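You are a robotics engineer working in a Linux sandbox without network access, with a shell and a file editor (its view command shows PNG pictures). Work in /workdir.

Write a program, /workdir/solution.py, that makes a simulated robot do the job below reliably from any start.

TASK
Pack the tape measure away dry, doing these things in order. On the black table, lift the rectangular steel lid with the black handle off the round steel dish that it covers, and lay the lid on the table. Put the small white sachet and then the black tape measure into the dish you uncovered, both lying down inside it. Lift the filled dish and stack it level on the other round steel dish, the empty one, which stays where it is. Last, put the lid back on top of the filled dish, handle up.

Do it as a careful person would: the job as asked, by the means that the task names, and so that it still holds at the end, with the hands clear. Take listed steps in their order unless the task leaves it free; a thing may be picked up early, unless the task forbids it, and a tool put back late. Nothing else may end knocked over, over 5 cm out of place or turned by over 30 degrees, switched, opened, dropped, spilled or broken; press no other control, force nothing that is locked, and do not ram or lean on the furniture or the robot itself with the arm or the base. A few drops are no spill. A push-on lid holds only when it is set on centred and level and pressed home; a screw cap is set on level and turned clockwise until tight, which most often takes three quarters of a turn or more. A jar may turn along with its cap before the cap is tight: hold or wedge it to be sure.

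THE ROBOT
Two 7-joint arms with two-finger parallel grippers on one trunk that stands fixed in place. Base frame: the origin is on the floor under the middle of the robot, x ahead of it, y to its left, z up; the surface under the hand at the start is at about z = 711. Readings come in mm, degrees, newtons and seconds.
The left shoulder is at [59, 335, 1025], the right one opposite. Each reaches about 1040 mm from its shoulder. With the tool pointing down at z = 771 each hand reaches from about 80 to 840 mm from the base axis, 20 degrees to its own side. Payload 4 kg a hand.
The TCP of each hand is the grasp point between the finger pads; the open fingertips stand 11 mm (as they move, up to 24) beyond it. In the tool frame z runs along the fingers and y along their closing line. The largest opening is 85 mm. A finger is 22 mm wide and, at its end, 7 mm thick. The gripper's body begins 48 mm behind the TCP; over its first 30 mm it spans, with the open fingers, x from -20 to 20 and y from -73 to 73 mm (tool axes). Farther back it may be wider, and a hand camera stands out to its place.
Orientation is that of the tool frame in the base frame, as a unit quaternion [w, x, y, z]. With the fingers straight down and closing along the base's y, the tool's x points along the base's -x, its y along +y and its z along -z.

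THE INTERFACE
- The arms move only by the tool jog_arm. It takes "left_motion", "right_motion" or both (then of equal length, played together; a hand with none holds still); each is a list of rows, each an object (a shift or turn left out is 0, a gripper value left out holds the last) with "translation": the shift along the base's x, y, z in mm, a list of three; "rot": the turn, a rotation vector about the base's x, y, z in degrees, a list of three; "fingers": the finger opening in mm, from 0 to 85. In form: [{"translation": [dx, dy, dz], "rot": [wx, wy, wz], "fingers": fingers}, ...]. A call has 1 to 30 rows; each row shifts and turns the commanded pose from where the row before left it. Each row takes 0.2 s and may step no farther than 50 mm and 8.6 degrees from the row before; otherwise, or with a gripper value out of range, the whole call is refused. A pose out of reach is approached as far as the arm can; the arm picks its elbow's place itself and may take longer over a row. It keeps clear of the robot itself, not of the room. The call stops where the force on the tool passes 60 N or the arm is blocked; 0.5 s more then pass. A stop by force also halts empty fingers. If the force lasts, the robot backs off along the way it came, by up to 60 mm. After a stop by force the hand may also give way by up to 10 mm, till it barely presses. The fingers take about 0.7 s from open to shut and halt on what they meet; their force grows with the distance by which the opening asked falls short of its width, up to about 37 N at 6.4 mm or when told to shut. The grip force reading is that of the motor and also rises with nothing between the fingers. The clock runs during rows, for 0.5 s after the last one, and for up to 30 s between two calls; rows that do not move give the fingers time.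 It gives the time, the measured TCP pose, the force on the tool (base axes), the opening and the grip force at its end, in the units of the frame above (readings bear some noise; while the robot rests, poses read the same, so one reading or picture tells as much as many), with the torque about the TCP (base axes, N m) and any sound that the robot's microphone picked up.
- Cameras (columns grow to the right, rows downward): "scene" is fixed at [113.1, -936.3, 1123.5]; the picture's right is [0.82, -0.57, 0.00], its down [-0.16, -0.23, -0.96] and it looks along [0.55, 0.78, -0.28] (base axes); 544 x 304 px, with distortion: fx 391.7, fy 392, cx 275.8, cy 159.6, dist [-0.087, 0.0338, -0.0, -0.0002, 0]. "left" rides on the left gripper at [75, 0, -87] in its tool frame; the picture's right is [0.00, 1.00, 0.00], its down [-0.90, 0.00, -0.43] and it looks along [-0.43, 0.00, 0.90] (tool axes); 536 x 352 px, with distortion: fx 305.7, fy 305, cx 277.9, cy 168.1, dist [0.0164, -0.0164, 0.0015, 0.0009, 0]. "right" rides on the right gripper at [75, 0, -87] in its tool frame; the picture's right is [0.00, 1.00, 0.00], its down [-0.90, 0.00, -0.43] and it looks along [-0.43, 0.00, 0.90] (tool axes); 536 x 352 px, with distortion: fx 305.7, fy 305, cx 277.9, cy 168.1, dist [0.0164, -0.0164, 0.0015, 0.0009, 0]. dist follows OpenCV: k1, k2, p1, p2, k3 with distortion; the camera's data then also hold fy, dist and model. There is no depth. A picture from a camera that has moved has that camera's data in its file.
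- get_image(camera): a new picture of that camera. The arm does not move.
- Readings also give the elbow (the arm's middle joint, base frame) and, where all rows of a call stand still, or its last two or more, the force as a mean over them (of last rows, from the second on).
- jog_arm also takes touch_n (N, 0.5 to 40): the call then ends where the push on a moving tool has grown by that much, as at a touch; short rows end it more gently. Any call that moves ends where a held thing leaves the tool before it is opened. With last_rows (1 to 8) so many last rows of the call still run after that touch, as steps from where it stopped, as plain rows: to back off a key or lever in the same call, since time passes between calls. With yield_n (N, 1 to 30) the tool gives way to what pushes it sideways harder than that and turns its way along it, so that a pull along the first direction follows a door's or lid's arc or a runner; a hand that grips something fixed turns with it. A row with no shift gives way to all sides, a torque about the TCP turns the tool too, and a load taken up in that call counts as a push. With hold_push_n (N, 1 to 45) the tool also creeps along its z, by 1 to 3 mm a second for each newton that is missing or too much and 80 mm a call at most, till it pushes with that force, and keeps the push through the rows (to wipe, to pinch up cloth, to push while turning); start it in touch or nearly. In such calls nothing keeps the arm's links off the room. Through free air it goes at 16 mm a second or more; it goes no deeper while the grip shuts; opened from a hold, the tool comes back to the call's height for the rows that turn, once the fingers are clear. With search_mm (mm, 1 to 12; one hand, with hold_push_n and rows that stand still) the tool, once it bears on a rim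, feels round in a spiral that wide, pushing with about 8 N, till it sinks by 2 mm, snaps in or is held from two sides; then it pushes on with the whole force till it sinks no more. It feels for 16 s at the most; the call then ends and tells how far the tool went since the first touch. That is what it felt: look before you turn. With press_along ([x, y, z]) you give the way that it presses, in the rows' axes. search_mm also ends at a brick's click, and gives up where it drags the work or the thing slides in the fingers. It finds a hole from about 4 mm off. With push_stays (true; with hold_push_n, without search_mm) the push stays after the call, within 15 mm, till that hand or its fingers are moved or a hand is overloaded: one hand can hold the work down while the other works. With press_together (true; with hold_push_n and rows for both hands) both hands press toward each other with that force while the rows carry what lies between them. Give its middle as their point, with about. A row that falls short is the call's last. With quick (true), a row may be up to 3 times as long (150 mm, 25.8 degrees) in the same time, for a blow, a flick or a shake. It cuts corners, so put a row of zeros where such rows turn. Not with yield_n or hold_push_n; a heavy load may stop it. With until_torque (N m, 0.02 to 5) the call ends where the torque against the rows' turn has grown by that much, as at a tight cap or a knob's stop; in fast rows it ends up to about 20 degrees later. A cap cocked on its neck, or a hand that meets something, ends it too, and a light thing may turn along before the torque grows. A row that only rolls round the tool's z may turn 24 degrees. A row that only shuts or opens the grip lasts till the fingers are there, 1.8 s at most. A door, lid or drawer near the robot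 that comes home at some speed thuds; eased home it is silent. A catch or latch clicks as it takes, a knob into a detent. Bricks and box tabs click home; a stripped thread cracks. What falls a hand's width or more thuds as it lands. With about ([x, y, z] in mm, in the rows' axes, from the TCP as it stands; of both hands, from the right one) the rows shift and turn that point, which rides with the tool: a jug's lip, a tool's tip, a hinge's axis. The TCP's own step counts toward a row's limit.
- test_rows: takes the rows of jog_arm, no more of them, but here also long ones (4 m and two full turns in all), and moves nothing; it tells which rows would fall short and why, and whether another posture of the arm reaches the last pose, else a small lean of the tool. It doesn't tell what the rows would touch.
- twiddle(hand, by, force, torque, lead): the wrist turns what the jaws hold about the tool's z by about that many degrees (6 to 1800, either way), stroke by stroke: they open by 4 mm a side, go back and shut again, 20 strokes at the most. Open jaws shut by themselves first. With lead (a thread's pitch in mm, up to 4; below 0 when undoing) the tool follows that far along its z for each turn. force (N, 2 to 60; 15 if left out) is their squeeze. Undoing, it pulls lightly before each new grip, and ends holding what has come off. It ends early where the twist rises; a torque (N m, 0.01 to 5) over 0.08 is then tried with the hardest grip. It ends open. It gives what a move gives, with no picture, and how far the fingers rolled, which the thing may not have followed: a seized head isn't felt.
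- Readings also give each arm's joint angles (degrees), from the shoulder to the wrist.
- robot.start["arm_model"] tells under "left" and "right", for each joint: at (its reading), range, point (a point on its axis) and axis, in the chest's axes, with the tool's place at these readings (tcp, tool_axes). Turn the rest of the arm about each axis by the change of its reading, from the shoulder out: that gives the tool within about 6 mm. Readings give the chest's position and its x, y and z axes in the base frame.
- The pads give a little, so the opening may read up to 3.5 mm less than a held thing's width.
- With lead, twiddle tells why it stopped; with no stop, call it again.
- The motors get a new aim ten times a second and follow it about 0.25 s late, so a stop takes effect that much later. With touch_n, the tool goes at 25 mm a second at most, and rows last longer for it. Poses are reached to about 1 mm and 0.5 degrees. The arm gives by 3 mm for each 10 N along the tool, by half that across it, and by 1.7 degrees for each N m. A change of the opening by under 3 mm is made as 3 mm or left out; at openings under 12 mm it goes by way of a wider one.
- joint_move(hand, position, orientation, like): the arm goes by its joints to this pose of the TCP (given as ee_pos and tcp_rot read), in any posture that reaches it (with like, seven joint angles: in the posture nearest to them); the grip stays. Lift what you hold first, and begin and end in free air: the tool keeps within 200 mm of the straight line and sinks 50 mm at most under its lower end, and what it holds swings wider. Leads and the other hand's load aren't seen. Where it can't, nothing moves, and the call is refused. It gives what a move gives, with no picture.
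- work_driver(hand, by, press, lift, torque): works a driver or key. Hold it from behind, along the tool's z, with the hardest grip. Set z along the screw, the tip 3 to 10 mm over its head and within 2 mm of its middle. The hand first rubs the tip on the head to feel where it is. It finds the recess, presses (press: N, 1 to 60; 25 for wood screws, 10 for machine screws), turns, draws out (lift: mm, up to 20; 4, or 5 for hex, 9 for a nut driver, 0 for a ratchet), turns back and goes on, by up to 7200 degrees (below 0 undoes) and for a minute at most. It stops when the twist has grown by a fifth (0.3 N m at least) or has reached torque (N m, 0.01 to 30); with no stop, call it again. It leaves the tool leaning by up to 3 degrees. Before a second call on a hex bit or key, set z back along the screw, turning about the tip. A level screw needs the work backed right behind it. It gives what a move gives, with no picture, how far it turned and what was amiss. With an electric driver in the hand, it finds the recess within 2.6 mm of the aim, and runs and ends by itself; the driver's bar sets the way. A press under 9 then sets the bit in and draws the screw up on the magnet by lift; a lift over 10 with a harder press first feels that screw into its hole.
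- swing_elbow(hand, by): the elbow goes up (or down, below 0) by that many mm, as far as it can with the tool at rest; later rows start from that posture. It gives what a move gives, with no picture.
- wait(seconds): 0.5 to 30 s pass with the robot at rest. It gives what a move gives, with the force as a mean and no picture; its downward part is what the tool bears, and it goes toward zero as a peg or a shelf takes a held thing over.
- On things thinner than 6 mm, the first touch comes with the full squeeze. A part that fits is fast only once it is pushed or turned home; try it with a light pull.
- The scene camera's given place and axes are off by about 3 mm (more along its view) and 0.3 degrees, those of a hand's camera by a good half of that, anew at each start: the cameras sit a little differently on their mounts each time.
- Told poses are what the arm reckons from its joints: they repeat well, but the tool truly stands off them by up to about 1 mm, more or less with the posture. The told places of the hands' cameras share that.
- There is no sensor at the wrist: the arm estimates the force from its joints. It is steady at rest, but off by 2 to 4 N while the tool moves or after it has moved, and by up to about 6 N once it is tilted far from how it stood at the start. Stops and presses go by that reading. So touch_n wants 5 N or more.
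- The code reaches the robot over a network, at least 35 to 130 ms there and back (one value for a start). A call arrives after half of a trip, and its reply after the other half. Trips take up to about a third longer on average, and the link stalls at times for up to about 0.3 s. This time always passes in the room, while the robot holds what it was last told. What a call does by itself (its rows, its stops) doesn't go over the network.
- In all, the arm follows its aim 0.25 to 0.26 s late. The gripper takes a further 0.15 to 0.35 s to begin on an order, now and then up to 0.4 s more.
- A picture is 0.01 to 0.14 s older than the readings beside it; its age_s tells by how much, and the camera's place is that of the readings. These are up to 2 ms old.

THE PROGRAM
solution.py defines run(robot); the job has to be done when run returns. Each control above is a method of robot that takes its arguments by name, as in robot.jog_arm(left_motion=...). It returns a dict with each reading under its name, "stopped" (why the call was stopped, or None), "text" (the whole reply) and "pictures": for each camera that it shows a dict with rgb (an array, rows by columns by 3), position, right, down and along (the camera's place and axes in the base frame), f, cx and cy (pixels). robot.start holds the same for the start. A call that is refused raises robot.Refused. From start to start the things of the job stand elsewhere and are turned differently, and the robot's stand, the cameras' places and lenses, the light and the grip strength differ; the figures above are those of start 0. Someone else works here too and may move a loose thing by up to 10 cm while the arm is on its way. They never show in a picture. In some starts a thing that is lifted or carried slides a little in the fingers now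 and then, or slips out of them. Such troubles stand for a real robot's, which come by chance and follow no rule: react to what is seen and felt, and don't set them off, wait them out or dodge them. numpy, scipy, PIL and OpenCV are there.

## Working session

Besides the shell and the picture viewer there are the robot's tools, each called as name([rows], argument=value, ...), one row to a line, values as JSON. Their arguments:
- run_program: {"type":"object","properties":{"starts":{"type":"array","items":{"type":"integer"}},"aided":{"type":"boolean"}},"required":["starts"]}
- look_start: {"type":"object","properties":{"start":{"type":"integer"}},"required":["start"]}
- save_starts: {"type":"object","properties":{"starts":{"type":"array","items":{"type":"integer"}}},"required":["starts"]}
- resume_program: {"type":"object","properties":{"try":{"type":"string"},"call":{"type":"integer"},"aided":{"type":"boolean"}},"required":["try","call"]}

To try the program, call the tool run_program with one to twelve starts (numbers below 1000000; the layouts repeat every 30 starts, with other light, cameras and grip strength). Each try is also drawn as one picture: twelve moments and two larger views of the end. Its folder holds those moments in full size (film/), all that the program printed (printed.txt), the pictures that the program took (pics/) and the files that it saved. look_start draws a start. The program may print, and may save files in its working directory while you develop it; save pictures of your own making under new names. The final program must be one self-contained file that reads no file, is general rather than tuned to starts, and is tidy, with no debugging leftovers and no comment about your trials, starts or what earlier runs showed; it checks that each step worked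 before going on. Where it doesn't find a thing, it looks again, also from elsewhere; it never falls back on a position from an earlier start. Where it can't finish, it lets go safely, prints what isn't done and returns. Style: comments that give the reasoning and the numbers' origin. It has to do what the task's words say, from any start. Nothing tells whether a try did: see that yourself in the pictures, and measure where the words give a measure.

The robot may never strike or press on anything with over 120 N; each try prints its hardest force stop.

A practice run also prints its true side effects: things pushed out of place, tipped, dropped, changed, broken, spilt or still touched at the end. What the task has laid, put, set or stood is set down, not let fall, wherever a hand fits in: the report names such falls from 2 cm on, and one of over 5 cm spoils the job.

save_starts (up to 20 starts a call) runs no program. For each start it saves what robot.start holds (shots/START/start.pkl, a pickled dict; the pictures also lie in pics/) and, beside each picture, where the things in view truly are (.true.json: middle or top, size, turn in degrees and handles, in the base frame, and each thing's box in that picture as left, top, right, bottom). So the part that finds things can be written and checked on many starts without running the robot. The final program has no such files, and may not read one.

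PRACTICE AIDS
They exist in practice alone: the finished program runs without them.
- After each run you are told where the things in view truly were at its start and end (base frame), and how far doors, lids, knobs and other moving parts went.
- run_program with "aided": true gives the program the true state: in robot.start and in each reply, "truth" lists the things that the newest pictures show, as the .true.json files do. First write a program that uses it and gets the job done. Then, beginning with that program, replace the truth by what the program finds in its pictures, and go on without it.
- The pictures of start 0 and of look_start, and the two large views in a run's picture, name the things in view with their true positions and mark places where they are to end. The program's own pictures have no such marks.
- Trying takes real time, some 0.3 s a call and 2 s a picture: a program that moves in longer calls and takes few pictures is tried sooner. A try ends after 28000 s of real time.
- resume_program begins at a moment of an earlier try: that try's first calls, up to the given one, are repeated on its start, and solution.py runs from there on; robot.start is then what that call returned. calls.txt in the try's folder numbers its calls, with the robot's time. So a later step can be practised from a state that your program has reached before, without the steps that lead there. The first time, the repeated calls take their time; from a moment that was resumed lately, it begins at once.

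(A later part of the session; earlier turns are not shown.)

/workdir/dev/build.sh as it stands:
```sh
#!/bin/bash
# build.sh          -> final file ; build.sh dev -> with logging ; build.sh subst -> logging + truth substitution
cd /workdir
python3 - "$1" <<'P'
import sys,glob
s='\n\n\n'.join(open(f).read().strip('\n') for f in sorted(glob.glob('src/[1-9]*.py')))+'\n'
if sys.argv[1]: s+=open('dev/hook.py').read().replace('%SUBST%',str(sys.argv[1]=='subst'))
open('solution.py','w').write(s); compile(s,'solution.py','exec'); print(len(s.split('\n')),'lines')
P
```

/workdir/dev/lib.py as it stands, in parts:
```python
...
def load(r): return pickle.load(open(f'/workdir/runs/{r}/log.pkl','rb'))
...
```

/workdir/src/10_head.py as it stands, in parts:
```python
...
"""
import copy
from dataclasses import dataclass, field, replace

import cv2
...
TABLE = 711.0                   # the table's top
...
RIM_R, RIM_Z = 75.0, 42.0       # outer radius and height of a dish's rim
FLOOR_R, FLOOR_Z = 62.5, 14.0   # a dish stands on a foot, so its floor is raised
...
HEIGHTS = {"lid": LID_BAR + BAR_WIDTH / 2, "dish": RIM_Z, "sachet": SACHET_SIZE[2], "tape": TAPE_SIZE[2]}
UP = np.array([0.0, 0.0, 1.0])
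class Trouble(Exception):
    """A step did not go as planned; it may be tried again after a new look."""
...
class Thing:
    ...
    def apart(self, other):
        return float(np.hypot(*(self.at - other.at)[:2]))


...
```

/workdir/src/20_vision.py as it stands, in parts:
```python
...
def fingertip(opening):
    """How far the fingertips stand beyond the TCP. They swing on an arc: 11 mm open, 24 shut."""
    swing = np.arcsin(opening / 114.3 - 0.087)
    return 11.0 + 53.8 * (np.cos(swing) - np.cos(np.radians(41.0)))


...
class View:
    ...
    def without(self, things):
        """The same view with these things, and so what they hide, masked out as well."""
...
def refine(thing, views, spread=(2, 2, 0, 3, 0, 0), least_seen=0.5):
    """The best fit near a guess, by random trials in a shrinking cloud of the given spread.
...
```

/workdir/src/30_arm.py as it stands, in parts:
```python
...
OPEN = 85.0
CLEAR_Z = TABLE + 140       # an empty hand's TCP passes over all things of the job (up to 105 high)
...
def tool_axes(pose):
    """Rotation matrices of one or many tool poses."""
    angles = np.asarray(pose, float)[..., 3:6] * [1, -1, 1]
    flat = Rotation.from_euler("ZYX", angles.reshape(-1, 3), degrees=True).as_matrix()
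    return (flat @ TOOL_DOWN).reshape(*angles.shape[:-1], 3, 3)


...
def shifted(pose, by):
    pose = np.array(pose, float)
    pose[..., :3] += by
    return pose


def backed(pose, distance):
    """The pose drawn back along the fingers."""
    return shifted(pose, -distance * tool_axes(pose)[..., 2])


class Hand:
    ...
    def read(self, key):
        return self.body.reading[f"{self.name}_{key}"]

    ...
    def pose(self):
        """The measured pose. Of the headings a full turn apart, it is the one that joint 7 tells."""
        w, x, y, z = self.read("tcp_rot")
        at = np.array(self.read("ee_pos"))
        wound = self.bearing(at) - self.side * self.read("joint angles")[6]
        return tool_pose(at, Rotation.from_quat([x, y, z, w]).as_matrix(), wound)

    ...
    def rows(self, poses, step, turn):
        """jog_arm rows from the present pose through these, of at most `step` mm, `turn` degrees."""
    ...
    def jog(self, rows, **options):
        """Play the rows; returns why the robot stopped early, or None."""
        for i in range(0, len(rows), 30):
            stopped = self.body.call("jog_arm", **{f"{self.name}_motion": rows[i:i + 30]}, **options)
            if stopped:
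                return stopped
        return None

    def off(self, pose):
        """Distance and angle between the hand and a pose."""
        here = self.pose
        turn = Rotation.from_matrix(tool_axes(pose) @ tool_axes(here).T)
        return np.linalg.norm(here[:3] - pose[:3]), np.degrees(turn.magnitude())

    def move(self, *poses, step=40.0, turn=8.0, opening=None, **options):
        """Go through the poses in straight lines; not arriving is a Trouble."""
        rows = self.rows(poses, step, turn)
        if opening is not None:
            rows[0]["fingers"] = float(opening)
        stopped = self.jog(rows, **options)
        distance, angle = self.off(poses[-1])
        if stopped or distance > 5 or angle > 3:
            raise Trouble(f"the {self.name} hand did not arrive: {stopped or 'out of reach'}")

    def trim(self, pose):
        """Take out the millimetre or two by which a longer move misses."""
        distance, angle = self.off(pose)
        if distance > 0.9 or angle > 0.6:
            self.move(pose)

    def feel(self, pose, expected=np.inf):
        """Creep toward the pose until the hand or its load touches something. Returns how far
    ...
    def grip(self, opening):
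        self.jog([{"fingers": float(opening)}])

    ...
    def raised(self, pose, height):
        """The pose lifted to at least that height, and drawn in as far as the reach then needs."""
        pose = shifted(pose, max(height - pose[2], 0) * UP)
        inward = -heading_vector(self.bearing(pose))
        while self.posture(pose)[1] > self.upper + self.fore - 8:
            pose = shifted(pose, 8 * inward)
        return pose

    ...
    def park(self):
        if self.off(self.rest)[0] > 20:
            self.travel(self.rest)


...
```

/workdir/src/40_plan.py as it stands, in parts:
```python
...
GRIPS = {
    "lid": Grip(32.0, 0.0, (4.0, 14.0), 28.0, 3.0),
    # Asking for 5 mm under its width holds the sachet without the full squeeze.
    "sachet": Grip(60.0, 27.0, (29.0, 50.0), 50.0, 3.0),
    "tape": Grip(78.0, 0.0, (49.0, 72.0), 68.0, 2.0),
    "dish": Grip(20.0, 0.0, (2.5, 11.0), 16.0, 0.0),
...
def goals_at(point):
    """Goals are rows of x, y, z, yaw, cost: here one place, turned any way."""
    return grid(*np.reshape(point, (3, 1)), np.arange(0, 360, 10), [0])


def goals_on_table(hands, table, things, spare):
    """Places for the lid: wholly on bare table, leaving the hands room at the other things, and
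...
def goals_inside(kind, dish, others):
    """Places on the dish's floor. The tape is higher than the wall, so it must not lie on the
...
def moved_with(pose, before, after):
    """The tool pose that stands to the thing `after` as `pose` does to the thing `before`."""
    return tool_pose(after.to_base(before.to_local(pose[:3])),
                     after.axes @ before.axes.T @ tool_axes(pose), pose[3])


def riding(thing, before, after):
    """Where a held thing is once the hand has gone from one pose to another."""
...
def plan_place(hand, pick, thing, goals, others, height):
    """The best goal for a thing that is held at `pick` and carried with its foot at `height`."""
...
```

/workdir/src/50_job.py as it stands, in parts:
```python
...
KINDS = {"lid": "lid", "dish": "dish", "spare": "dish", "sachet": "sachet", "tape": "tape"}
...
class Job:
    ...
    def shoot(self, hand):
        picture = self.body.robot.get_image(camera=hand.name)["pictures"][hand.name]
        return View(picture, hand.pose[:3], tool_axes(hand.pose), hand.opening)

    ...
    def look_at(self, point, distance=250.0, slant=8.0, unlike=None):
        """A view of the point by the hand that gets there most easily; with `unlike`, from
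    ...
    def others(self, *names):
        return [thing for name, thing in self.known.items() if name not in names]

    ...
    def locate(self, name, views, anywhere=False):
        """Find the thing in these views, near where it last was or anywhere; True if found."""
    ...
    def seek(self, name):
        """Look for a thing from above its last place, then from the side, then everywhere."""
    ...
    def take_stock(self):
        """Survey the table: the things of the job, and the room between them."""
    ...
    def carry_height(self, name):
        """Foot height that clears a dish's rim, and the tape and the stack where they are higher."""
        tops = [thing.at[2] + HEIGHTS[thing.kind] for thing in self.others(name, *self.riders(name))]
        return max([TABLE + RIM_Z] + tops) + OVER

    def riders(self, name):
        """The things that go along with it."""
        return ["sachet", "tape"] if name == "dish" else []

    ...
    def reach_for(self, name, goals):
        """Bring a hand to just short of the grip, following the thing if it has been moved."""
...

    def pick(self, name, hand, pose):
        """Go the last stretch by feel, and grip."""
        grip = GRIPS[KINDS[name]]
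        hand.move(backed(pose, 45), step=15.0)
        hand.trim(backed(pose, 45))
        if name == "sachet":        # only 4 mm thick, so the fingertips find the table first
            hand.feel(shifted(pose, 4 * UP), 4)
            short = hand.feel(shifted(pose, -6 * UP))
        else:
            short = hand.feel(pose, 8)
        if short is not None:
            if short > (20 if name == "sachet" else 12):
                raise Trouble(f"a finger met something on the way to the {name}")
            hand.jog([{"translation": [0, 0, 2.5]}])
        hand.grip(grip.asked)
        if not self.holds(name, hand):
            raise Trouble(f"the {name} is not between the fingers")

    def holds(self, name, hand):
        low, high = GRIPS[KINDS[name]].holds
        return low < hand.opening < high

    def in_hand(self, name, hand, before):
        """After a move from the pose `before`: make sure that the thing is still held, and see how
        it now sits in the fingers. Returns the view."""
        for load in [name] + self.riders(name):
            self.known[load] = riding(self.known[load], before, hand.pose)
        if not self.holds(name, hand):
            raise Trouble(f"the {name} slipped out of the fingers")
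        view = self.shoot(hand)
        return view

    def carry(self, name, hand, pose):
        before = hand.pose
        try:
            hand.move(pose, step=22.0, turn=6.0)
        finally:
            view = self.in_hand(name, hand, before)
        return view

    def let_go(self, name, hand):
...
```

View /workdir/dev/v.png

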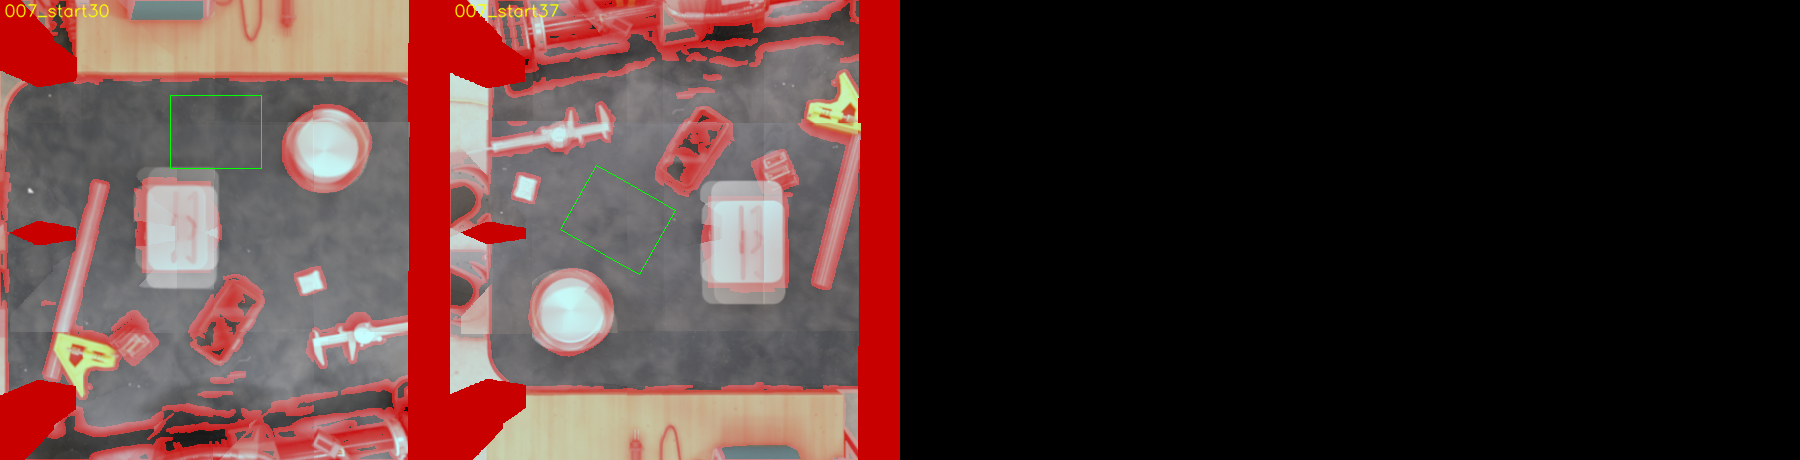

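run_program(starts=[37,30], aided=true)

```text
start 37: the program ran to its end; ended at 115 s after 65 calls; force stops 0; side effects: desiccant is still touched; picture: runs/008_start37/film.png
truly, at the start (base frame, mm): parts bath lid middle [814.0, 36.0, 772.0], turned -90.0 degrees; black card table top [734.0, 166.0, 711.0], turned -90.0 degrees; desiccant sachet middle [380.0, 142.0, 713.0], turned -15.0 degrees; steel parts dish middle [814.0, 36.0, 732.0], turned -90.0 degrees; tape measure middle [876.0, 175.0, 728.0], turned 22.0 degrees; steel parts dish middle [472.0, -103.0, 732.0], turned -61.0 degrees; loom connector middle [522.0, 420.0, 802.0], turned to -1.1 degrees (shut -15.0, open 60.0); loom tail middle [477.0, 473.0, 800.0], turned to 0.0 degrees (shut -50.0, open 50.0); caliper slider middle [447.0, 247.0, 719.0], slid to 55.0 (shut 0.0, open 150.0); long bush bracket middle [368.0, 415.0, 768.0], turned to -0.0 degrees (shut 0.0, open 60.0); dial caliper middle [429.0, 255.0, 714.0], turned -170.0 degrees; caliper lock screw middle [437.0, 225.0, 716.0], turned to 0.0 degrees (shut 0.0, open 120.0); caliper thumb wheel middle [417.0, 255.0, 715.0], turned to 573.0 degrees (shut -20.0, open 1600.0); sway bar middle [582.0, 590.0, 757.0], turned -81.0 degrees; phone power key middle [674.0, 224.0, 717.0], slid to -0.0 (shut 0.0, open 1.0); phone volume key middle [701.0, 266.0, 717.0], slid to -0.0 (shut 0.0, open 1.0)
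truly, at the end (base frame, mm): parts bath lid middle [582.0, 68.0, 730.0], turned -29.0 degrees; black card table top [734.0, 166.0, 711.0], turned -90.0 degrees; desiccant sachet middle [381.0, 142.0, 764.0], turned -15.0 degrees; steel parts dish middle [814.0, 36.0, 732.0], turned -90.0 degrees; tape measure middle [876.0, 175.0, 728.0], turned 22.0 degrees; steel parts dish middle [472.0, -103.0, 732.0], turned -61.0 degrees; caliper lock screw middle [437.0, 225.0, 716.0], turned to 0.0 degrees (shut 0.0, open 120.0); caliper needle middle [449.0, 244.0, 727.0], turned to 3960.0 degrees (shut -20.0, open 10820.0); caliper thumb wheel middle [417.0, 255.0, 715.0], turned to 573.0 degrees (shut -20.0, open 1600.0); dial caliper middle [429.0, 255.0, 714.0], turned -170.0 degrees; caliper slider middle [447.0, 247.0, 719.0], slid to 55.0 (shut 0.0, open 150.0); loom tail middle [477.0, 473.0, 800.0], turned to 0.0 degrees (shut -50.0, open 50.0); loom connector middle [522.0, 420.0, 802.0], turned to -1.1 degrees (shut -15.0, open 60.0); long bush bracket middle [368.0, 415.0, 768.0], turned to -0.0 degrees (shut 0.0, open 60.0); sway bar middle [582.0, 590.0, 757.0], turned -81.0 degrees; mobile phone middle [719.0, 221.0, 716.0], turned -123.0 degrees
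truly, parts that move: loom connector turns from -15 (shut) to 60 (open) degrees: -1.1 at the start, -1.1 to -1.1 on the way, -1.1 at the end; loom tail turns from -50 (shut) to 50 (open) degrees: 0 at the start, 0 to 0 on the way, 0 at the end; caliper slider slides from 0 (shut) to 150 (open) mm: 55 at the start, 55 to 55 on the way, 55 at the end; long bush bracket turns from 0 (shut) to 60 (open) degrees: -0 at the start, -0 to -0 on the way, -0 at the end; caliper lock screw turns from 0 (shut) to 120 (open) degrees: 0 at the start, 0 to 0 on the way, 0 at the end; caliper thumb wheel turns from -20 (shut) to 1600 (open) degrees: 573 at the start, 573 to 573 on the way, 573 at the end; phone power key slides from 0 (shut) to 1 (open) mm: -0 at the start, -0 to -0 on the way, -0 at the end; phone volume key slides from 0 (shut) to 1 (open) mm: -0 at the start, -0 to -0 on the way, -0 at the end
not done: the right hand did not arrive: out of reach
subst 0 troubles 1 pics 13

start 30: the program ran to its end; ended at 106 s after 65 calls; force stops 0; side effects: desiccant is still touched; picture: runs/008_start30/film.png
truly, at the start (base frame, mm): parts bath lid middle [586.0, 63.0, 772.0], turned 90.0 degrees; black card table top [666.0, -66.0, 711.0], turned 90.0 degrees; desiccant sachet middle [849.0, -44.0, 713.0], turned 109.0 degrees; steel parts dish middle [586.0, 63.0, 732.0], turned 90.0 degrees; tape measure middle [498.0, -165.0, 728.0], turned -138.0 degrees; steel parts dish middle [876.0, 216.0, 732.0], turned -48.0 degrees; tape hook middle [471.0, -157.0, 725.0], slid to -0.0 (shut 0.0, open 210.0); tape lock slide middle [482.0, -142.0, 725.0], slid to 0.0 (shut 0.0, open 6.0); yellow square head middle [388.0, -190.0, 721.0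], slid to 0.0 (shut -20.0, open 301.0); short bush bracket middle [377.0, -419.0, 780.0], turned to 0.0 degrees (shut 0.0, open 45.0); mobile phone middle [681.0, -121.0, 716.0], turned 57.0 degrees; test supply middle [563.0, 540.0, 763.0], turned 90.0 degrees; sway bar middle [818.0, -490.0, 757.0], turned 99.0 degrees; combination square middle [381.0, -40.0, 717.0], turned 76.0 degrees; loom connector middle [878.0, -320.0, 802.0], turned to -1.1 degrees (shut -15.0, open 60.0); red test probe middle [800.0, 497.0, 722.0], turned -90.0 degrees
truly, at the end (base frame, mm): parts bath lid middle [662.0, 255.0, 730.0], turned 180.0 degrees; black card table top [666.0, -66.0, 711.0], turned 90.0 degrees; desiccant sachet middle [849.0, -47.0, 764.0], turned 107.0 degrees; steel parts dish middle [586.0, 63.0, 732.0], turned 90.0 degrees; tape measure middle [498.0, -165.0, 728.0], turned -138.0 degrees; steel parts dish middle [876.0, 216.0, 732.0], turned -48.0 degrees; caliper needle middle [951.0, -144.0, 727.0], turned to 3960.0 degrees (shut -20.0, open 10820.0); caliper lock screw middle [963.0, -125.0, 716.0], turned to 0.0 degrees (shut 0.0, open 120.0); caliper slider middle [953.0, -147.0, 719.0], slid to 55.0 (shut 0.0, open 150.0); dial caliper middle [971.0, -155.0, 714.0], turned 10.0 degrees; caliper thumb wheel middle [983.0, -155.0, 715.0], turned to 573.0 degrees (shut -20.0, open 1600.0); mobile phone middle [681.0, -121.0, 716.0], turned 57.0 degrees; phone volume key middle [699.0, -166.0, 717.0], slid to -0.0 (shut 0.0, open 1.0); loom connector middle [878.0, -320.0, 802.0], turned to -1.1 degrees (shut -15.0, open 60.0); test supply middle [563.0, 540.0, 763.0], turned 90.0 degrees; long bush bracket middle [1032.0, -315.0, 768.0], turned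 to -0.0 degrees (shut 0.0, open 60.0)
truly, parts that move: tape hook slides from 0 (shut) to 210 (open) mm: -0 at the start, -0 to -0 on the way, -0 at the end; tape lock slide slides from 0 (shut) to 6 (open) mm: 0 at the start, 0 to 0 on the way, 0 at the end; yellow square head slides from -20 (shut) to 301 (open) mm: 0 at the start, 0 to 0 on the way, 0 at the end; short bush bracket turns from 0 (shut) to 45 (open) degrees: 0 at the start, 0 to 0 on the way, 0 at the end; loom connector turns from -15 (shut) to 60 (open) degrees: -1.1 at the start, -1.1 to -1.1 on the way, -1.1 at the end; far sway bar arm turns from 0 (shut) to 25 (open) degrees: -0 at the start, -0 to -0 on the way, -0 at the end; square lock nut turns from 0 (shut) to 180 (open) degrees: 180 at the start, 180 to 180 on the way, 180 at the end; caliper slider slides from 0 (shut) to 150 (open) mm: 55 at the start, 55 to 55 on the way, 55 at the end
not done: the right hand did not arrive: out of reach
subst 0 troubles 1 pics 13
```

```bash
cd /workdir && cat runs/008_start37/log.txt; tail -12 runs/008_start30/log.txt; tail -5 runs/008_start37/calls.txt | cut -c1-400
```

```text
#0 t16 uncover/take_stock/survey l [ 470.6  210.4 1029.9    0.1   25.    -0. ] w85.0
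#1 t18 uncover/take_stock/survey l [ 640.5  210.2 1029.8   -0.4   25.1    0.2] w85.0
#2 t21 uncover/take_stock/survey l [ 789.9  210.4 1029.6    0.1   32.6    0.1] w85.0
#3 t37 uncover/take_stock/survey r [ 469.5 -109.7 1030.7   -0.5   25.1    0.5] w85.0
#4 t40 uncover/take_stock/survey r [ 640.9 -110.7 1029.8    0.2   25.    -0.2] w85.0
#5 t42 uncover/take_stock/survey r [ 790.1 -109.6 1029.1   -0.2   32.9    0.4] w85.0
   loc lid [0, 1, 2, 3, 4, 5] ok [814.1  35.9 753. ] y90 lean[0. 0.] s0.88 err[ 0.1 -0.1  0. ] dyaw-0 ttilt0 3.4s
   loc spare [0, 1, 2, 3, 4, 5] ok [ 473.1 -102.2  711. ] y0 lean[0. 0.] s0.80 err[1.1 0.8 0. ] dyaw0 ttilt0 1.1s
   loc sachet [0, 1, 2, 3, 4, 5] ok [381.9 142.1 711. ] y167 lean[0. 0.] s0.94 err[1.9 0.1 0. ] dyaw2 ttilt0 1.0s
   loc tape [0, 1, 2, 3, 4, 5] ok [874.4 176.9 711. ] y21 lean[0. 0.] s0.66 err[-1.6  1.9 -0.5] dyaw-1 ttilt0 2.3s
   plan lid l c2.6 pick[811.5  36.  796.7 -90.3   0.   21. ] place[580.7  61.8 754.7 -30.    0.   21. ] goal[582.   64.  711.  150.    0.8] 0.3s
#6 t63 uncover/transfer:lid/reach_for l [784.2  36.2 867.8 -90.4  -0.2  21.2] w32.5
   loc lid [6] ok [813.   32.8 753. ] y90 lean[0. 0.] s0.92 err[-1.  -3.2  0. ] dyaw0 ttilt0 moved3 0.5s
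   feel -> None at [811.   32.9 795.9 -89.9   0.1  20.8] F[0.6 3.7 0.1] w32.5
#7 t70 uncover/transfer:lid/carry/_in_hand/in_hand l [810.6  33.  809.7 -89.8  -0.1  21. ] w8.8
   held lid [811.7  33.  767. ] y90 lean[-0. -0.] s0.92 err[-3.3 -3.   0. ] dyaw0 ttilt0 F[ 0.3  4.  -0.9] g26.1
#8 t73 uncover/transfer:lid/carry/_in_hand/in_hand l [582.   62.8 810.2 -29.7   0.   21.1] w8.8
   held lid [582.6  63.7 767.5] y150 lean[ 0.  -0.2] s0.92 err[ 0.6 -4.3  0.5] dyaw-1 ttilt0 F[ 0.4  1.8 -3. ] g26.1
   feel -> 7.9 at [582.5  62.8 753.5 -29.7   0.   21.1] F[-0.6  3.  -1.2] w8.8
#9 t85 uncover/look_at l [585.9  62.4 909.5 -30.3   5.   -0.1] w84.7
   loc lid [9] ok [583.1  66.7 710.8] y151 lean[ 0.  -0.2] s0.98 err[ 1.1 -1.3 -0.2] dyaw-0 ttilt0 moved3 0.5s
#10 t89 uncover/seek:dish/look_at l [756.3  68.6 918.8 -29.9  25.1  -0.3] w84.7
   loc dish [10] ok [815.8  35.7 711. ] y0 lean[0. 0.] s0.77 err[ 1.8 -0.3  0. ] dyaw0 ttilt0 moved2 0.4s
   plan sachet r c2.3 pick[380.  142.6 736.6 -13.3  21.    0. ] place[778.8  35.7 750.6   0.   21.    0. ] goal[780.8  35.7 725.  180.    0. ] 0.2s
#11 t106 pack:sachet/transfer:sachet/reach_for r [354.1 149.  807.1 -13.8  21.1   0.5] w60.5
   loc sachet [11] ok [379.6 143.  711. ] y164 lean[0. 0.] s0.84 err[-0.4  1.   0. ] dyaw-1 ttilt0 moved2 0.2s
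   feel -> None at [378.1 144.3 740.8 -16.4  21.1   0.1] F[-0.5 -0.9  1.9] w59.8
   feel -> None at [377.  144.1 732.4 -15.8  20.9  -0. ] F[-0.2 -0.2  5.1] w60.5
   TROUBLE the right hand did not arrive: out of reach
#12 t115 pack:sachet/transfer:sachet/carry/_in_hand/in_hand r [377.3 142.8 786.2 -15.8  20.9  -0. ] w39.9
   held sachet [379.7 141.8 761.3] y164 lean[-0. -0.] s0.84 err[-1.3 -0.2 -0.7] dyaw-1 ttilt0 F[-0.3 -2.   0.3] g25.5
#9 t83 uncover/look_at l [665.3 254.4 909.6  -0.1   5.3   0.1] w85.1
   loc lid [9] ok [661.9 255.2 711. ] y180 lean[0. 0.] s0.99 err[-0.1  0.2  0. ] dyaw-0 ttilt0 moved1 0.5s
#10 t86 uncover/seek:dish/look_at l [594.4  61.4 928.7  -0.    5.    0.1] w85.1
   loc dish [10] ok [586.2  63.5 711. ] y0 lean[0. 0.] s0.75 err[0.2 0.5 0. ] dyaw0 ttilt0 moved2 0.4s
   plan sachet r c3.6 pick[846.5 -47.3 736.7  17.8  24.    0. ] place[548.4  63.5 750.7  -0.   24.    0. ] goal[551.2  63.5 725.   90.    0.1] 0.2s
#11 t98 pack:sachet/transfer:sachet/reach_for r [818.1 -57.1 804.6  18.   24.   -0.2] w60.0
   loc sachet [11] ok [850.5 -46.1 711. ] y107 lean[0. 0.] s0.75 err[ 1.5 -2.1  0. ] dyaw-2 ttilt0 moved1 0.2s
   feel -> None at [847.8 -46.9 740.   17.5  24.1  -0.3] F[-0.3 -0.3  0.6] w60.4
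   feel -> None at [848.5 -46.5 732.5  17.3  24.    0.3] F[-0.5  0.   2.8] w60.4
   TROUBLE the right hand did not arrive: out of reach
#12 t106 pack:sachet/transfer:sachet/carry/_in_hand/in_hand r [848.1 -47.1 786.6  17.4  23.8   0.3] w31.9
   held sachet [848.3 -44.7 761. ] y108 lean[-0.   0.6] s0.75 err[-0.7  2.3 -1. ] dyaw1 ttilt0 F[-0.4 -0.6  0.7] g25.5
61 110.9 s jog_arm
62 112.2 s jog_arm
63 113.8 s jog_arm
64 115.0 s jog_arm
65 115.1 s get_image
```

```bash
cd /workdir && python3 - <<'E'
s=open('src/30_arm.py').read()
s=s.replace('''        stopped = self.jog(rows, **options)
        distance, angle = self.off(poses[-1])
''','''        stopped = self.jog(rows, **options)
        if not stopped and self.off(poses[-1])[0] > 2:     # rows count from the aim, not the place
            stopped = self.jog(self.rows(poses[-1:], step, turn), **options)
        distance, angle = self.off(poses[-1])
''')
open('src/30_arm.py','w').write(s)
s=open('src/50_job.py').read()
a=s.index("        if name == \"sachet\":        # only 4 mm"); b=s.index("        hand.grip(grip.asked)")
s=s[:a]+'''        # Closing fingertips swing forward, so a hand that touches down has to rise by that much.
        swing = (fingertip(grip.holds[0]) - fingertip(grip.wide)) * -tool_axes(pose)[2, 2]
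        if name == "sachet":        # only 4 mm thick, so the fingertips feel for the table first
            short = hand.feel(pose, 8)
            if short is None:
                short = hand.feel(shifted(pose, -16 * UP))
                short = short and short - 16
        else:
            short = hand.feel(pose, 8)
        if short is not None:
            if short > 12:
                raise Trouble(f"a finger met something on the way to the {name}")
            hand.jog([{"translation": [0, 0, swing + (0 if name == "sachet" else 2)]}])
'''+s[b:]
open('src/50_job.py','w').write(s)
E
dev/build.sh subst; grep held runs/008_start30/log.txt
```

```text
1258 lines
   held lid [586.5  63.9 766.7] y90 lean[0. 0.] s0.96 err[ 0.5 -0.1 -0.3] dyaw-0 ttilt0 F[-0.2  0.  -2.6] g38.5
   held lid [663.1 255.  766.5] y180 lean[ 0.1 -0.2] s0.96 err[ 1.1 -1.  -0.5] dyaw-0 ttilt0 F[-0.7  0.3 -1.7] g38.7
   held sachet [848.3 -44.7 761. ] y108 lean[-0.   0.6] s0.75 err[-0.7  2.3 -1. ] dyaw1 ttilt0 F[-0.4 -0.6  0.7] g25.5
```

run_program(starts=[37,30], aided=true)

```text
start 37: the program ran to its end; ended at 115 s after 65 calls; force stops 0; side effects: none; picture: runs/009_start37/film.png
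truly, at the start (base frame, mm): parts bath lid middle [814.0, 36.0, 772.0], turned -90.0 degrees; black card table top [734.0, 166.0, 711.0], turned -90.0 degrees; desiccant sachet middle [380.0, 142.0, 713.0], turned -15.0 degrees; steel parts dish middle [814.0, 36.0, 732.0], turned -90.0 degrees; tape measure middle [876.0, 175.0, 728.0], turned 22.0 degrees; steel parts dish middle [472.0, -103.0, 732.0], turned -61.0 degrees; loom connector middle [522.0, 420.0, 802.0], turned to -1.1 degrees (shut -15.0, open 60.0); loom tail middle [477.0, 473.0, 800.0], turned to 0.0 degrees (shut -50.0, open 50.0); caliper slider middle [447.0, 247.0, 719.0], slid to 55.0 (shut 0.0, open 150.0); long bush bracket middle [368.0, 415.0, 768.0], turned to -0.0 degrees (shut 0.0, open 60.0); dial caliper middle [429.0, 255.0, 714.0], turned -170.0 degrees; caliper lock screw middle [437.0, 225.0, 716.0], turned to 0.0 degrees (shut 0.0, open 120.0); caliper thumb wheel middle [417.0, 255.0, 715.0], turned to 573.0 degrees (shut -20.0, open 1600.0); sway bar middle [582.0, 590.0, 757.0], turned -81.0 degrees; phone power key middle [674.0, 224.0, 717.0], slid to -0.0 (shut 0.0, open 1.0); phone volume key middle [701.0, 266.0, 717.0], slid to -0.0 (shut 0.0, open 1.0)
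truly, at the end (base frame, mm): parts bath lid middle [579.0, 70.0, 730.0], turned -30.0 degrees; black card table top [734.0, 166.0, 711.0], turned -90.0 degrees; desiccant sachet middle [369.0, 75.0, 713.0], turned -15.0 degrees; steel parts dish middle [814.0, 36.0, 732.0], turned -90.0 degrees; tape measure middle [876.0, 175.0, 728.0], turned 22.0 degrees; steel parts dish middle [472.0, -103.0, 732.0], turned -61.0 degrees; caliper lock screw middle [437.0, 225.0, 716.0], turned to 0.0 degrees (shut 0.0, open 120.0); caliper thumb wheel middle [417.0, 255.0, 715.0], turned to 573.0 degrees (shut -20.0, open 1600.0); dial caliper middle [429.0, 255.0, 714.0], turned -170.0 degrees; caliper slider middle [447.0, 247.0, 719.0], slid to 55.0 (shut 0.0, open 150.0); loom tail middle [477.0, 473.0, 800.0], turned to 0.0 degrees (shut -50.0, open 50.0); loom connector middle [522.0, 420.0, 802.0], turned to -1.1 degrees (shut -15.0, open 60.0); long bush bracket middle [368.0, 415.0, 768.0], turned to -0.0 degrees (shut 0.0, open 60.0); sway bar middle [582.0, 590.0, 757.0], turned -81.0 degrees; mobile phone middle [719.0, 221.0, 716.0], turned -123.0 degrees
truly, parts that move: loom connector turns from -15 (shut) to 60 (open) degrees: -1.1 at the start, -1.1 to -1.1 on the way, -1.1 at the end; loom tail turns from -50 (shut) to 50 (open) degrees: 0 at the start, 0 to 0 on the way, 0 at the end; caliper slider slides from 0 (shut) to 150 (open) mm: 55 at the start, 55 to 55 on the way, 55 at the end; long bush bracket turns from 0 (shut) to 60 (open) degrees: -0 at the start, -0 to -0 on the way, -0 at the end; caliper lock screw turns from 0 (shut) to 120 (open) degrees: 0 at the start, 0 to 0 on the way, 0 at the end; caliper thumb wheel turns from -20 (shut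) to 1600 (open) degrees: 573 at the start, 573 to 573 on the way, 573 at the end; phone power key slides from 0 (shut) to 1 (open) mm: -0 at the start, -0 to -0 on the way, -0 at the end; phone volume key slides from 0 (shut) to 1 (open) mm: -0 at the start, -0 to -0 on the way, -0 at the end
not done: the sachet is not between the fingers
subst 0 troubles 1 pics 12

start 30: the program ran to its end; ended at 121 s after 75 calls; force stops 0; side effects: none; picture: runs/009_start30/film.png
truly, at the start (base frame, mm): parts bath lid middle [586.0, 63.0, 772.0], turned 90.0 degrees; black card table top [666.0, -66.0, 711.0], turned 90.0 degrees; desiccant sachet middle [849.0, -44.0, 713.0], turned 109.0 degrees; steel parts dish middle [586.0, 63.0, 732.0], turned 90.0 degrees; tape measure middle [498.0, -165.0, 728.0], turned -138.0 degrees; steel parts dish middle [876.0, 216.0, 732.0], turned -48.0 degrees; tape hook middle [471.0, -157.0, 725.0], slid to -0.0 (shut 0.0, open 210.0); tape lock slide middle [482.0, -142.0, 725.0], slid to 0.0 (shut 0.0, open 6.0); yellow square head middle [388.0, -190.0, 721.0], slid to 0.0 (shut -20.0, open 301.0); short bush bracket middle [377.0, -419.0, 780.0], turned to 0.0 degrees (shut 0.0, open 45.0); mobile phone middle [681.0, -121.0, 716.0], turned 57.0 degrees; test supply middle [563.0, 540.0, 763.0], turned 90.0 degrees; sway bar middle [818.0, -490.0, 757.0], turned 99.0 degrees; combination square middle [381.0, -40.0, 717.0], turned 76.0 degrees; loom connector middle [878.0, -320.0, 802.0], turned to -1.1 degrees (shut -15.0, open 60.0); red test probe middle [800.0, 497.0, 722.0], turned -90.0 degrees
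truly, at the end (base frame, mm): parts bath lid middle [661.0, 256.0, 730.0], turned -180.0 degrees; black card table top [666.0, -66.0, 711.0], turned 90.0 degrees; desiccant sachet middle [557.0, 79.0, 727.0], turned 60.0 degrees; steel parts dish middle [586.0, 64.0, 732.0], turned 90.0 degrees; tape measure middle [498.0, -165.0, 728.0], turned -138.0 degrees; steel parts dish middle [876.0, 216.0, 732.0], turned -48.0 degrees; combination square middle [381.0, -40.0, 717.0], turned 76.0 degrees; tape lock slide middle [482.0, -142.0, 725.0], slid to 0.0 (shut 0.0, open 6.0); tape hook middle [471.0, -157.0, 725.0], slid to -0.0 (shut 0.0, open 210.0); mobile phone middle [681.0, -121.0, 716.0], turned 57.0 degrees; test supply middle [563.0, 540.0, 763.0], turned 90.0 degrees; phone volume key middle [699.0, -166.0, 717.0], slid to -0.0 (shut 0.0, open 1.0); yellow square head middle [388.0, -190.0, 721.0], slid to 0.0 (shut -20.0, open 301.0)
truly, parts that move: tape hook slides from 0 (shut) to 210 (open) mm: -0 at the start, -0 to -0 on the way, -0 at the end; tape lock slide slides from 0 (shut) to 6 (open) mm: 0 at the start, 0 to 0 on the way, 0 at the end; yellow square head slides from -20 (shut) to 301 (open) mm: 0 at the start, 0 to 0 on the way, 0 at the end; short bush bracket turns from 0 (shut) to 45 (open) degrees: 0 at the start, 0 to 0 on the way, 0 at the end; loom connector turns from -15 (shut) to 60 (open) degrees: -1.1 at the start, -1.1 to -1.1 on the way, -1.1 at the end; far sway bar arm turns from 0 (shut) to 25 (open) degrees: -0 at the start, -0 to -0 on the way, -0 at the end; square lock nut turns from 0 (shut) to 180 (open) degrees: 180 at the start, 180 to 180 on the way, 180 at the end; caliper slider slides from 0 (shut) to 150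 (open) mm: 55 at the start, 55 to 55 on the way, 55 at the end
not done: no hand can look there
subst 0 troubles 1 pics 15
```

```bash
cd /workdir && tail -6 runs/009_start37/log.txt; tail -16 runs/009_start30/log.txt; python3 -c "
import pickle
l=pickle.load(open('runs/009_start37/log.pkl','rb'))
print([t for t in l[-1]['truth'] if 'sachet' in t['name']])"
```

```text
   plan sachet r c2.3 pick[379.6 142.6 736.6 -13.   21.    0. ] place[778.1  35.8 750.6   0.   21.    0. ] goal[780.1  35.8 725.  180.    0. ] 0.1s
#11 t106 pack:sachet/transfer:sachet/reach_for r [353.  149.2 806.2 -13.   21.1  -0. ] w60.5
   loc sachet [11] ok [379.5 143.2 711. ] y164 lean[0. 0.] s0.84 err[-0.5  1.2  0. ] dyaw-1 ttilt0 moved2 0.1s
   feel -> None at [378.  143.3 736.7 -16.1  21.2  -0.1] F[ 0.3 -1.3  2. ] w59.8
   feel -> 12.0 at [377.7 143.7 732.6 -16.1  21.1  -0. ] F[-0.5 -1.2  3.4] w60.5
   TROUBLE the sachet is not between the fingers
   loc dish [10] ok [586.4  63.3 711. ] y0 lean[0. 0.] s0.76 err[ 0.4 -0.7  0. ] dyaw0 ttilt0 moved2 0.4s
   plan sachet r c3.5 pick[845.8 -47.8 736.7  18.   27.    0. ] place[552.9  82.6 750.7 -30.   27.    0. ] goal[556.1  80.8 725.   60.    0.1] 0.2s
#11 t97 pack:sachet/transfer:sachet/reach_for r [813.2 -57.8 804.   18.   26.9   0.1] w60.4
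   loc sachet [11] ok [850.3 -46.1 711. ] y107 lean[0. 0.] s0.77 err[ 1.3 -2.1  0. ] dyaw-2 ttilt0 moved1 0.2s
   feel -> None at [846.3 -47.  735.7  17.   27.    0.1] F[ 0.3 -0.5  1.8] w60.4
   feel -> 12.0 at [846.9 -46.4 732.6  17.1  27.    0. ] F[-0.3 -0.2  1.9] w60.4
#12 t107 pack:sachet/transfer:sachet/carry/_in_hand/in_hand r [846.8 -46.6 792.2  17.5  26.9  -0.1] w31.9
   held sachet [850.5 -46.  766.4] y107 lean[0. 0.] s0.77 err[ 0.5  0.  -0.6] dyaw-1 ttilt0 F[-0.3 -1.3  1.1] g22.8
#13 t110 pack:sachet/transfer:sachet/carry/_in_hand/in_hand r [552.6  81.4 792.1 -29.8  27.2  -0.1] w31.9
   held sachet [555.7  79.  766.3] y60 lean[-0.2 -0.2] s0.77 err[-0.3 -1.   0.3] dyaw-0 ttilt0 F[-0.2 -0.2  0.3] g22.6
   loc dish [13] ok [587.   59.9 711. ] y0 lean[0. 0.] s0.87 err[ 1.  -4.1  0. ] dyaw0 ttilt0 moved3 0.4s
#14 t112 pack:sachet/transfer:sachet/carry/_in_hand/in_hand r [553.9  80.6 793.9 -29.8  27.   -0.1] w31.9
   held sachet [556.9  78.3 768.1] y60 lean[-0.1  0. ] s0.77 err[-0.1 -0.7  0.1] dyaw0 ttilt0 F[-0.3  0.2  0.2] g22.9
   loc dish [14] ok [587.2  60.  711. ] y0 lean[0. 0.] s0.86 err[ 1.2 -4.   0. ] dyaw0 ttilt0 moved0 0.4s
   feel -> 8.0 at [553.1  79.5 750.8 -29.8  27.   -0.1] F[0.4 0.  2.2] w31.9
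   TROUBLE no hand can look there
[{'name': 'desiccant sachet', 'centre': [380.0, 142.0, 713.0], 'size': [32.0, 40.0, 4.0], 'yaw': -15.0, 'tilt': 0, 'foot_top_z': [711.0, 715.0]}]
```

```bash
cd /workdir && python3 - <<'E'
s=open('src/50_job.py').read()
a=s.index("    def pick(self, name, hand, pose):")
s=s[:a]+'''    def pick(self, name, hand, pose):
        """Go the last stretch by feel, see that the thing is still there, and grip."""
        grip = GRIPS[KINDS[name]]
        hand.move(backed(pose, 50), step=15.0)
        hand.trim(backed(pose, 50))
        short = hand.feel(pose, 8)
        if short is None and name == "sachet":      # 4 mm thick: the fingertips feel for the table
            short = hand.feel(shifted(pose, -16 * UP))
            short = short and short - 16
        if short is not None:
            if short > 12:
                raise Trouble(f"a finger met something on the way to the {name}")
            # Closing fingertips swing forward, so a hand that touched down has to rise by that.
            swing = (fingertip(grip.holds[0]) - fingertip(grip.wide)) * -tool_axes(pose)[2, 2]
            hand.jog([{"translation": [0, 0, swing + (0 if name == "sachet" else 2)]}])
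        self.shoot(hand)
        hand.grip(grip.asked)
        if not self.holds(name, hand):
            raise Trouble(f"the {name} is not between the fingers")

    def holds(self, name, hand):
        low, high = GRIPS[KINDS[name]].holds
        return low < hand.opening < high

    @contextmanager
    def bearing(self, name, hand):
        """Round a move with a load: keep track of the load, and make sure it is still held."""
        before = hand.pose
        try:
            yield
        finally:
            for load in [name] + self.riders(name):
                self.known[load] = riding(self.known[load], before, hand.pose)
            if not self.holds(name, hand):
                raise Trouble(f"the {name} slipped out of the fingers")

    def in_hand(self, name, hand):
        """See how the thing now sits in the fingers. Returns the view."""
        view = self.shoot(hand)
        if name == "dish":
            self.known[name] = refine(self.known[name], [view], (2, 2, 3, 0, 4, 4))
        return view

    def carry(self, name, hand, pose):
        with self.bearing(name, hand):
            hand.move(pose, step=22.0, turn=6.0)
        return self.in_hand(name, hand)

    def let_go(self, name, hand):
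        """Open, and draw the fingers out the way they point."""
        hand.grip(max(GRIPS[KINDS[name]].loose, min(hand.opening + 9, OPEN)))
        hand.jog(hand.rows([backed(hand.pose, 30)], 8.0, 8.0))
        hand.jog(hand.rows([hand.raised(backed(hand.pose, 30), CLEAR_Z)], 30.0, 8.0))

    def set_down(self, name, hand, pose, early):
        """Lower the thing to the pose until it touches, at most `early` mm too soon."""
        with self.bearing(name, hand):
            hand.trim(np.array([*pose[:2], hand.pose[2], *pose[3:]]))
            short = hand.feel(shifted(pose, -10 * UP), 10 + early)
        if short is None or short > 10 + early:
            raise Trouble(f"the {name} did not come to rest at the right height")
        self.let_go(name, hand)

    def put_back(self, name, hand, pick, height):
        """Set a held thing down where it was taken from, which is known to bear it."""
        with self.bearing(name, hand):
            lift = (height - self.known[name].at[2]) * UP
            hand.jog(hand.rows([shifted(hand.pose, lift), np.array([*pick[:2], *shifted(hand.pose, lift)[2:3], *pick[3:]])], 20.0, 6.0))
            hand.feel(shifted(pick, -10 * UP), 25)

    def deliver(self, name, hand, goals, onto, height, early):
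        self.carry(name, hand, shifted(hand.pose, (height - self.known[name].at[2]) * UP))
        for _ in range(4):
            held = self.known[name]
            level = moved_with(hand.pose, held, held.level)
            near = self.others(name, *self.riders(name), *(["spare"] if name == "dish" else []))
            plan = plan_place(hand, level, held.level, goals(), near, height)
            if not plan:
                raise Trouble(f"the {name} cannot be put in its place with this grip")
            view = self.carry(name, hand, shifted(plan.place, (height - plan.goal[2]) * UP))
            target = self.known.get(onto)
            if onto and not self.locate(onto, [view.without([self.known[name]])]):
                raise Trouble(f"the {onto} is not where it was")
            if not onto or self.known[onto].apart(target) < 4:
                break
        self.set_down(name, hand, plan.place, early)

    def transfer(self, name, goals, onto=None, early=6.0):
        """Move a thing to one of the `goals()`, which depend on where the thing `onto` is."""
        self.handled = name
        hand, pick = self.reach_for(name, goals)
        height = self.carry_height(name)
        try:
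            self.pick(name, hand, pick)
            self.deliver(name, hand, goals, onto, height, early)
        except Trouble:
            if self.holds(name, hand) and hand.read("grasp_force") > 8:
                with suppress(Trouble):
                    self.put_back(name, hand, pick, height)
            self.let_go(name, hand)
            raise

    # --- the steps -------------------------------------------------------------------------

    def uncover(self):
        if not self.table:
            self.take_stock()
            self.charted = self.others()
        self.transfer("lid", lambda: goals_on_table(self.body.hands, self.table, self.others("lid"),
                                                    self.known["spare"]))
        self.locate("lid", [self.look_at(self.known["lid"].at, 300)])
        self.seek("dish")

    def pack(self, name):
        if name not in self.known:
            self.seek(name)
        inside = lambda: goals_inside(name, self.known["dish"], [self.known["sachet"]] if name == "tape" else [])
        self.transfer(name, inside, "dish")
        view = self.look_at(self.known["dish"].at)
        self.locate("dish", [view])
        self.locate(name, [view])

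    def stack(self):
        self.seek("spare")
        self.transfer("dish", lambda: goals_at(self.known["spare"].at + FLOOR_Z * UP), None, 22)
        self.known["dish"].at[2] = TABLE + FLOOR_Z
        view = self.look_at(self.known["spare"].at + 30 * UP, 230)
        views = [view, self.look_at(self.known["spare"].at + 40 * UP, 240, 45, view)]
        for name in ("dish", "tape", "sachet"):
            self.locate(name, views)

    def cover(self):
        self.transfer("lid", lambda: goals_at(self.known["dish"].at + (RIM_Z + 3) * UP))
        view = self.look_at(self.known["lid"].at, 280)
        views = [view, self.look_at(self.known["dish"].at + 30 * UP, 280, 62, view)]
        self.locate("lid", views)


def lowered(thing, views, z):
    """The thing moved along the line of sight until its foot is at height z."""
    sight = thing.at + HEIGHTS[thing.kind] * UP - np.mean([view.position for view in views], 0)
    return replace(thing, at=thing.at + sight * (z - thing.at[2]) / sight[2])


def run(robot):
    job = Job(robot)
    for step in (job.uncover, lambda: job.pack("sachet"), lambda: job.pack("tape"), job.stack, job.cover):
        for attempt in range(4):
            try:
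                if attempt:
                    job.known[job.handled].at[2] = min(job.known[job.handled].at[2], TABLE + RIM_Z * (job.handled == "lid"))
                    job.known[job.handled].lean *= 0
                    job.seek(job.handled)
                    if job.handled == "dish":
                        job.seek("tape")
                        job.seek("sachet")
                    elif job.handled != "lid":
                        job.seek("dish")
                step()
                break
            except Trouble as trouble:
                print(trouble)
        else:
            break
    for hand in job.body.hands:
        hand.park()
'''
open('src/50_job.py','w').write(s)
s=open('src/10_head.py').read()
s=s.replace("import copy\n","import copy\nfrom contextlib import contextmanager, suppress\n")
open('src/10_head.py','w').write(s)
E
dev/build.sh subst
```

```text
1286 lines
```

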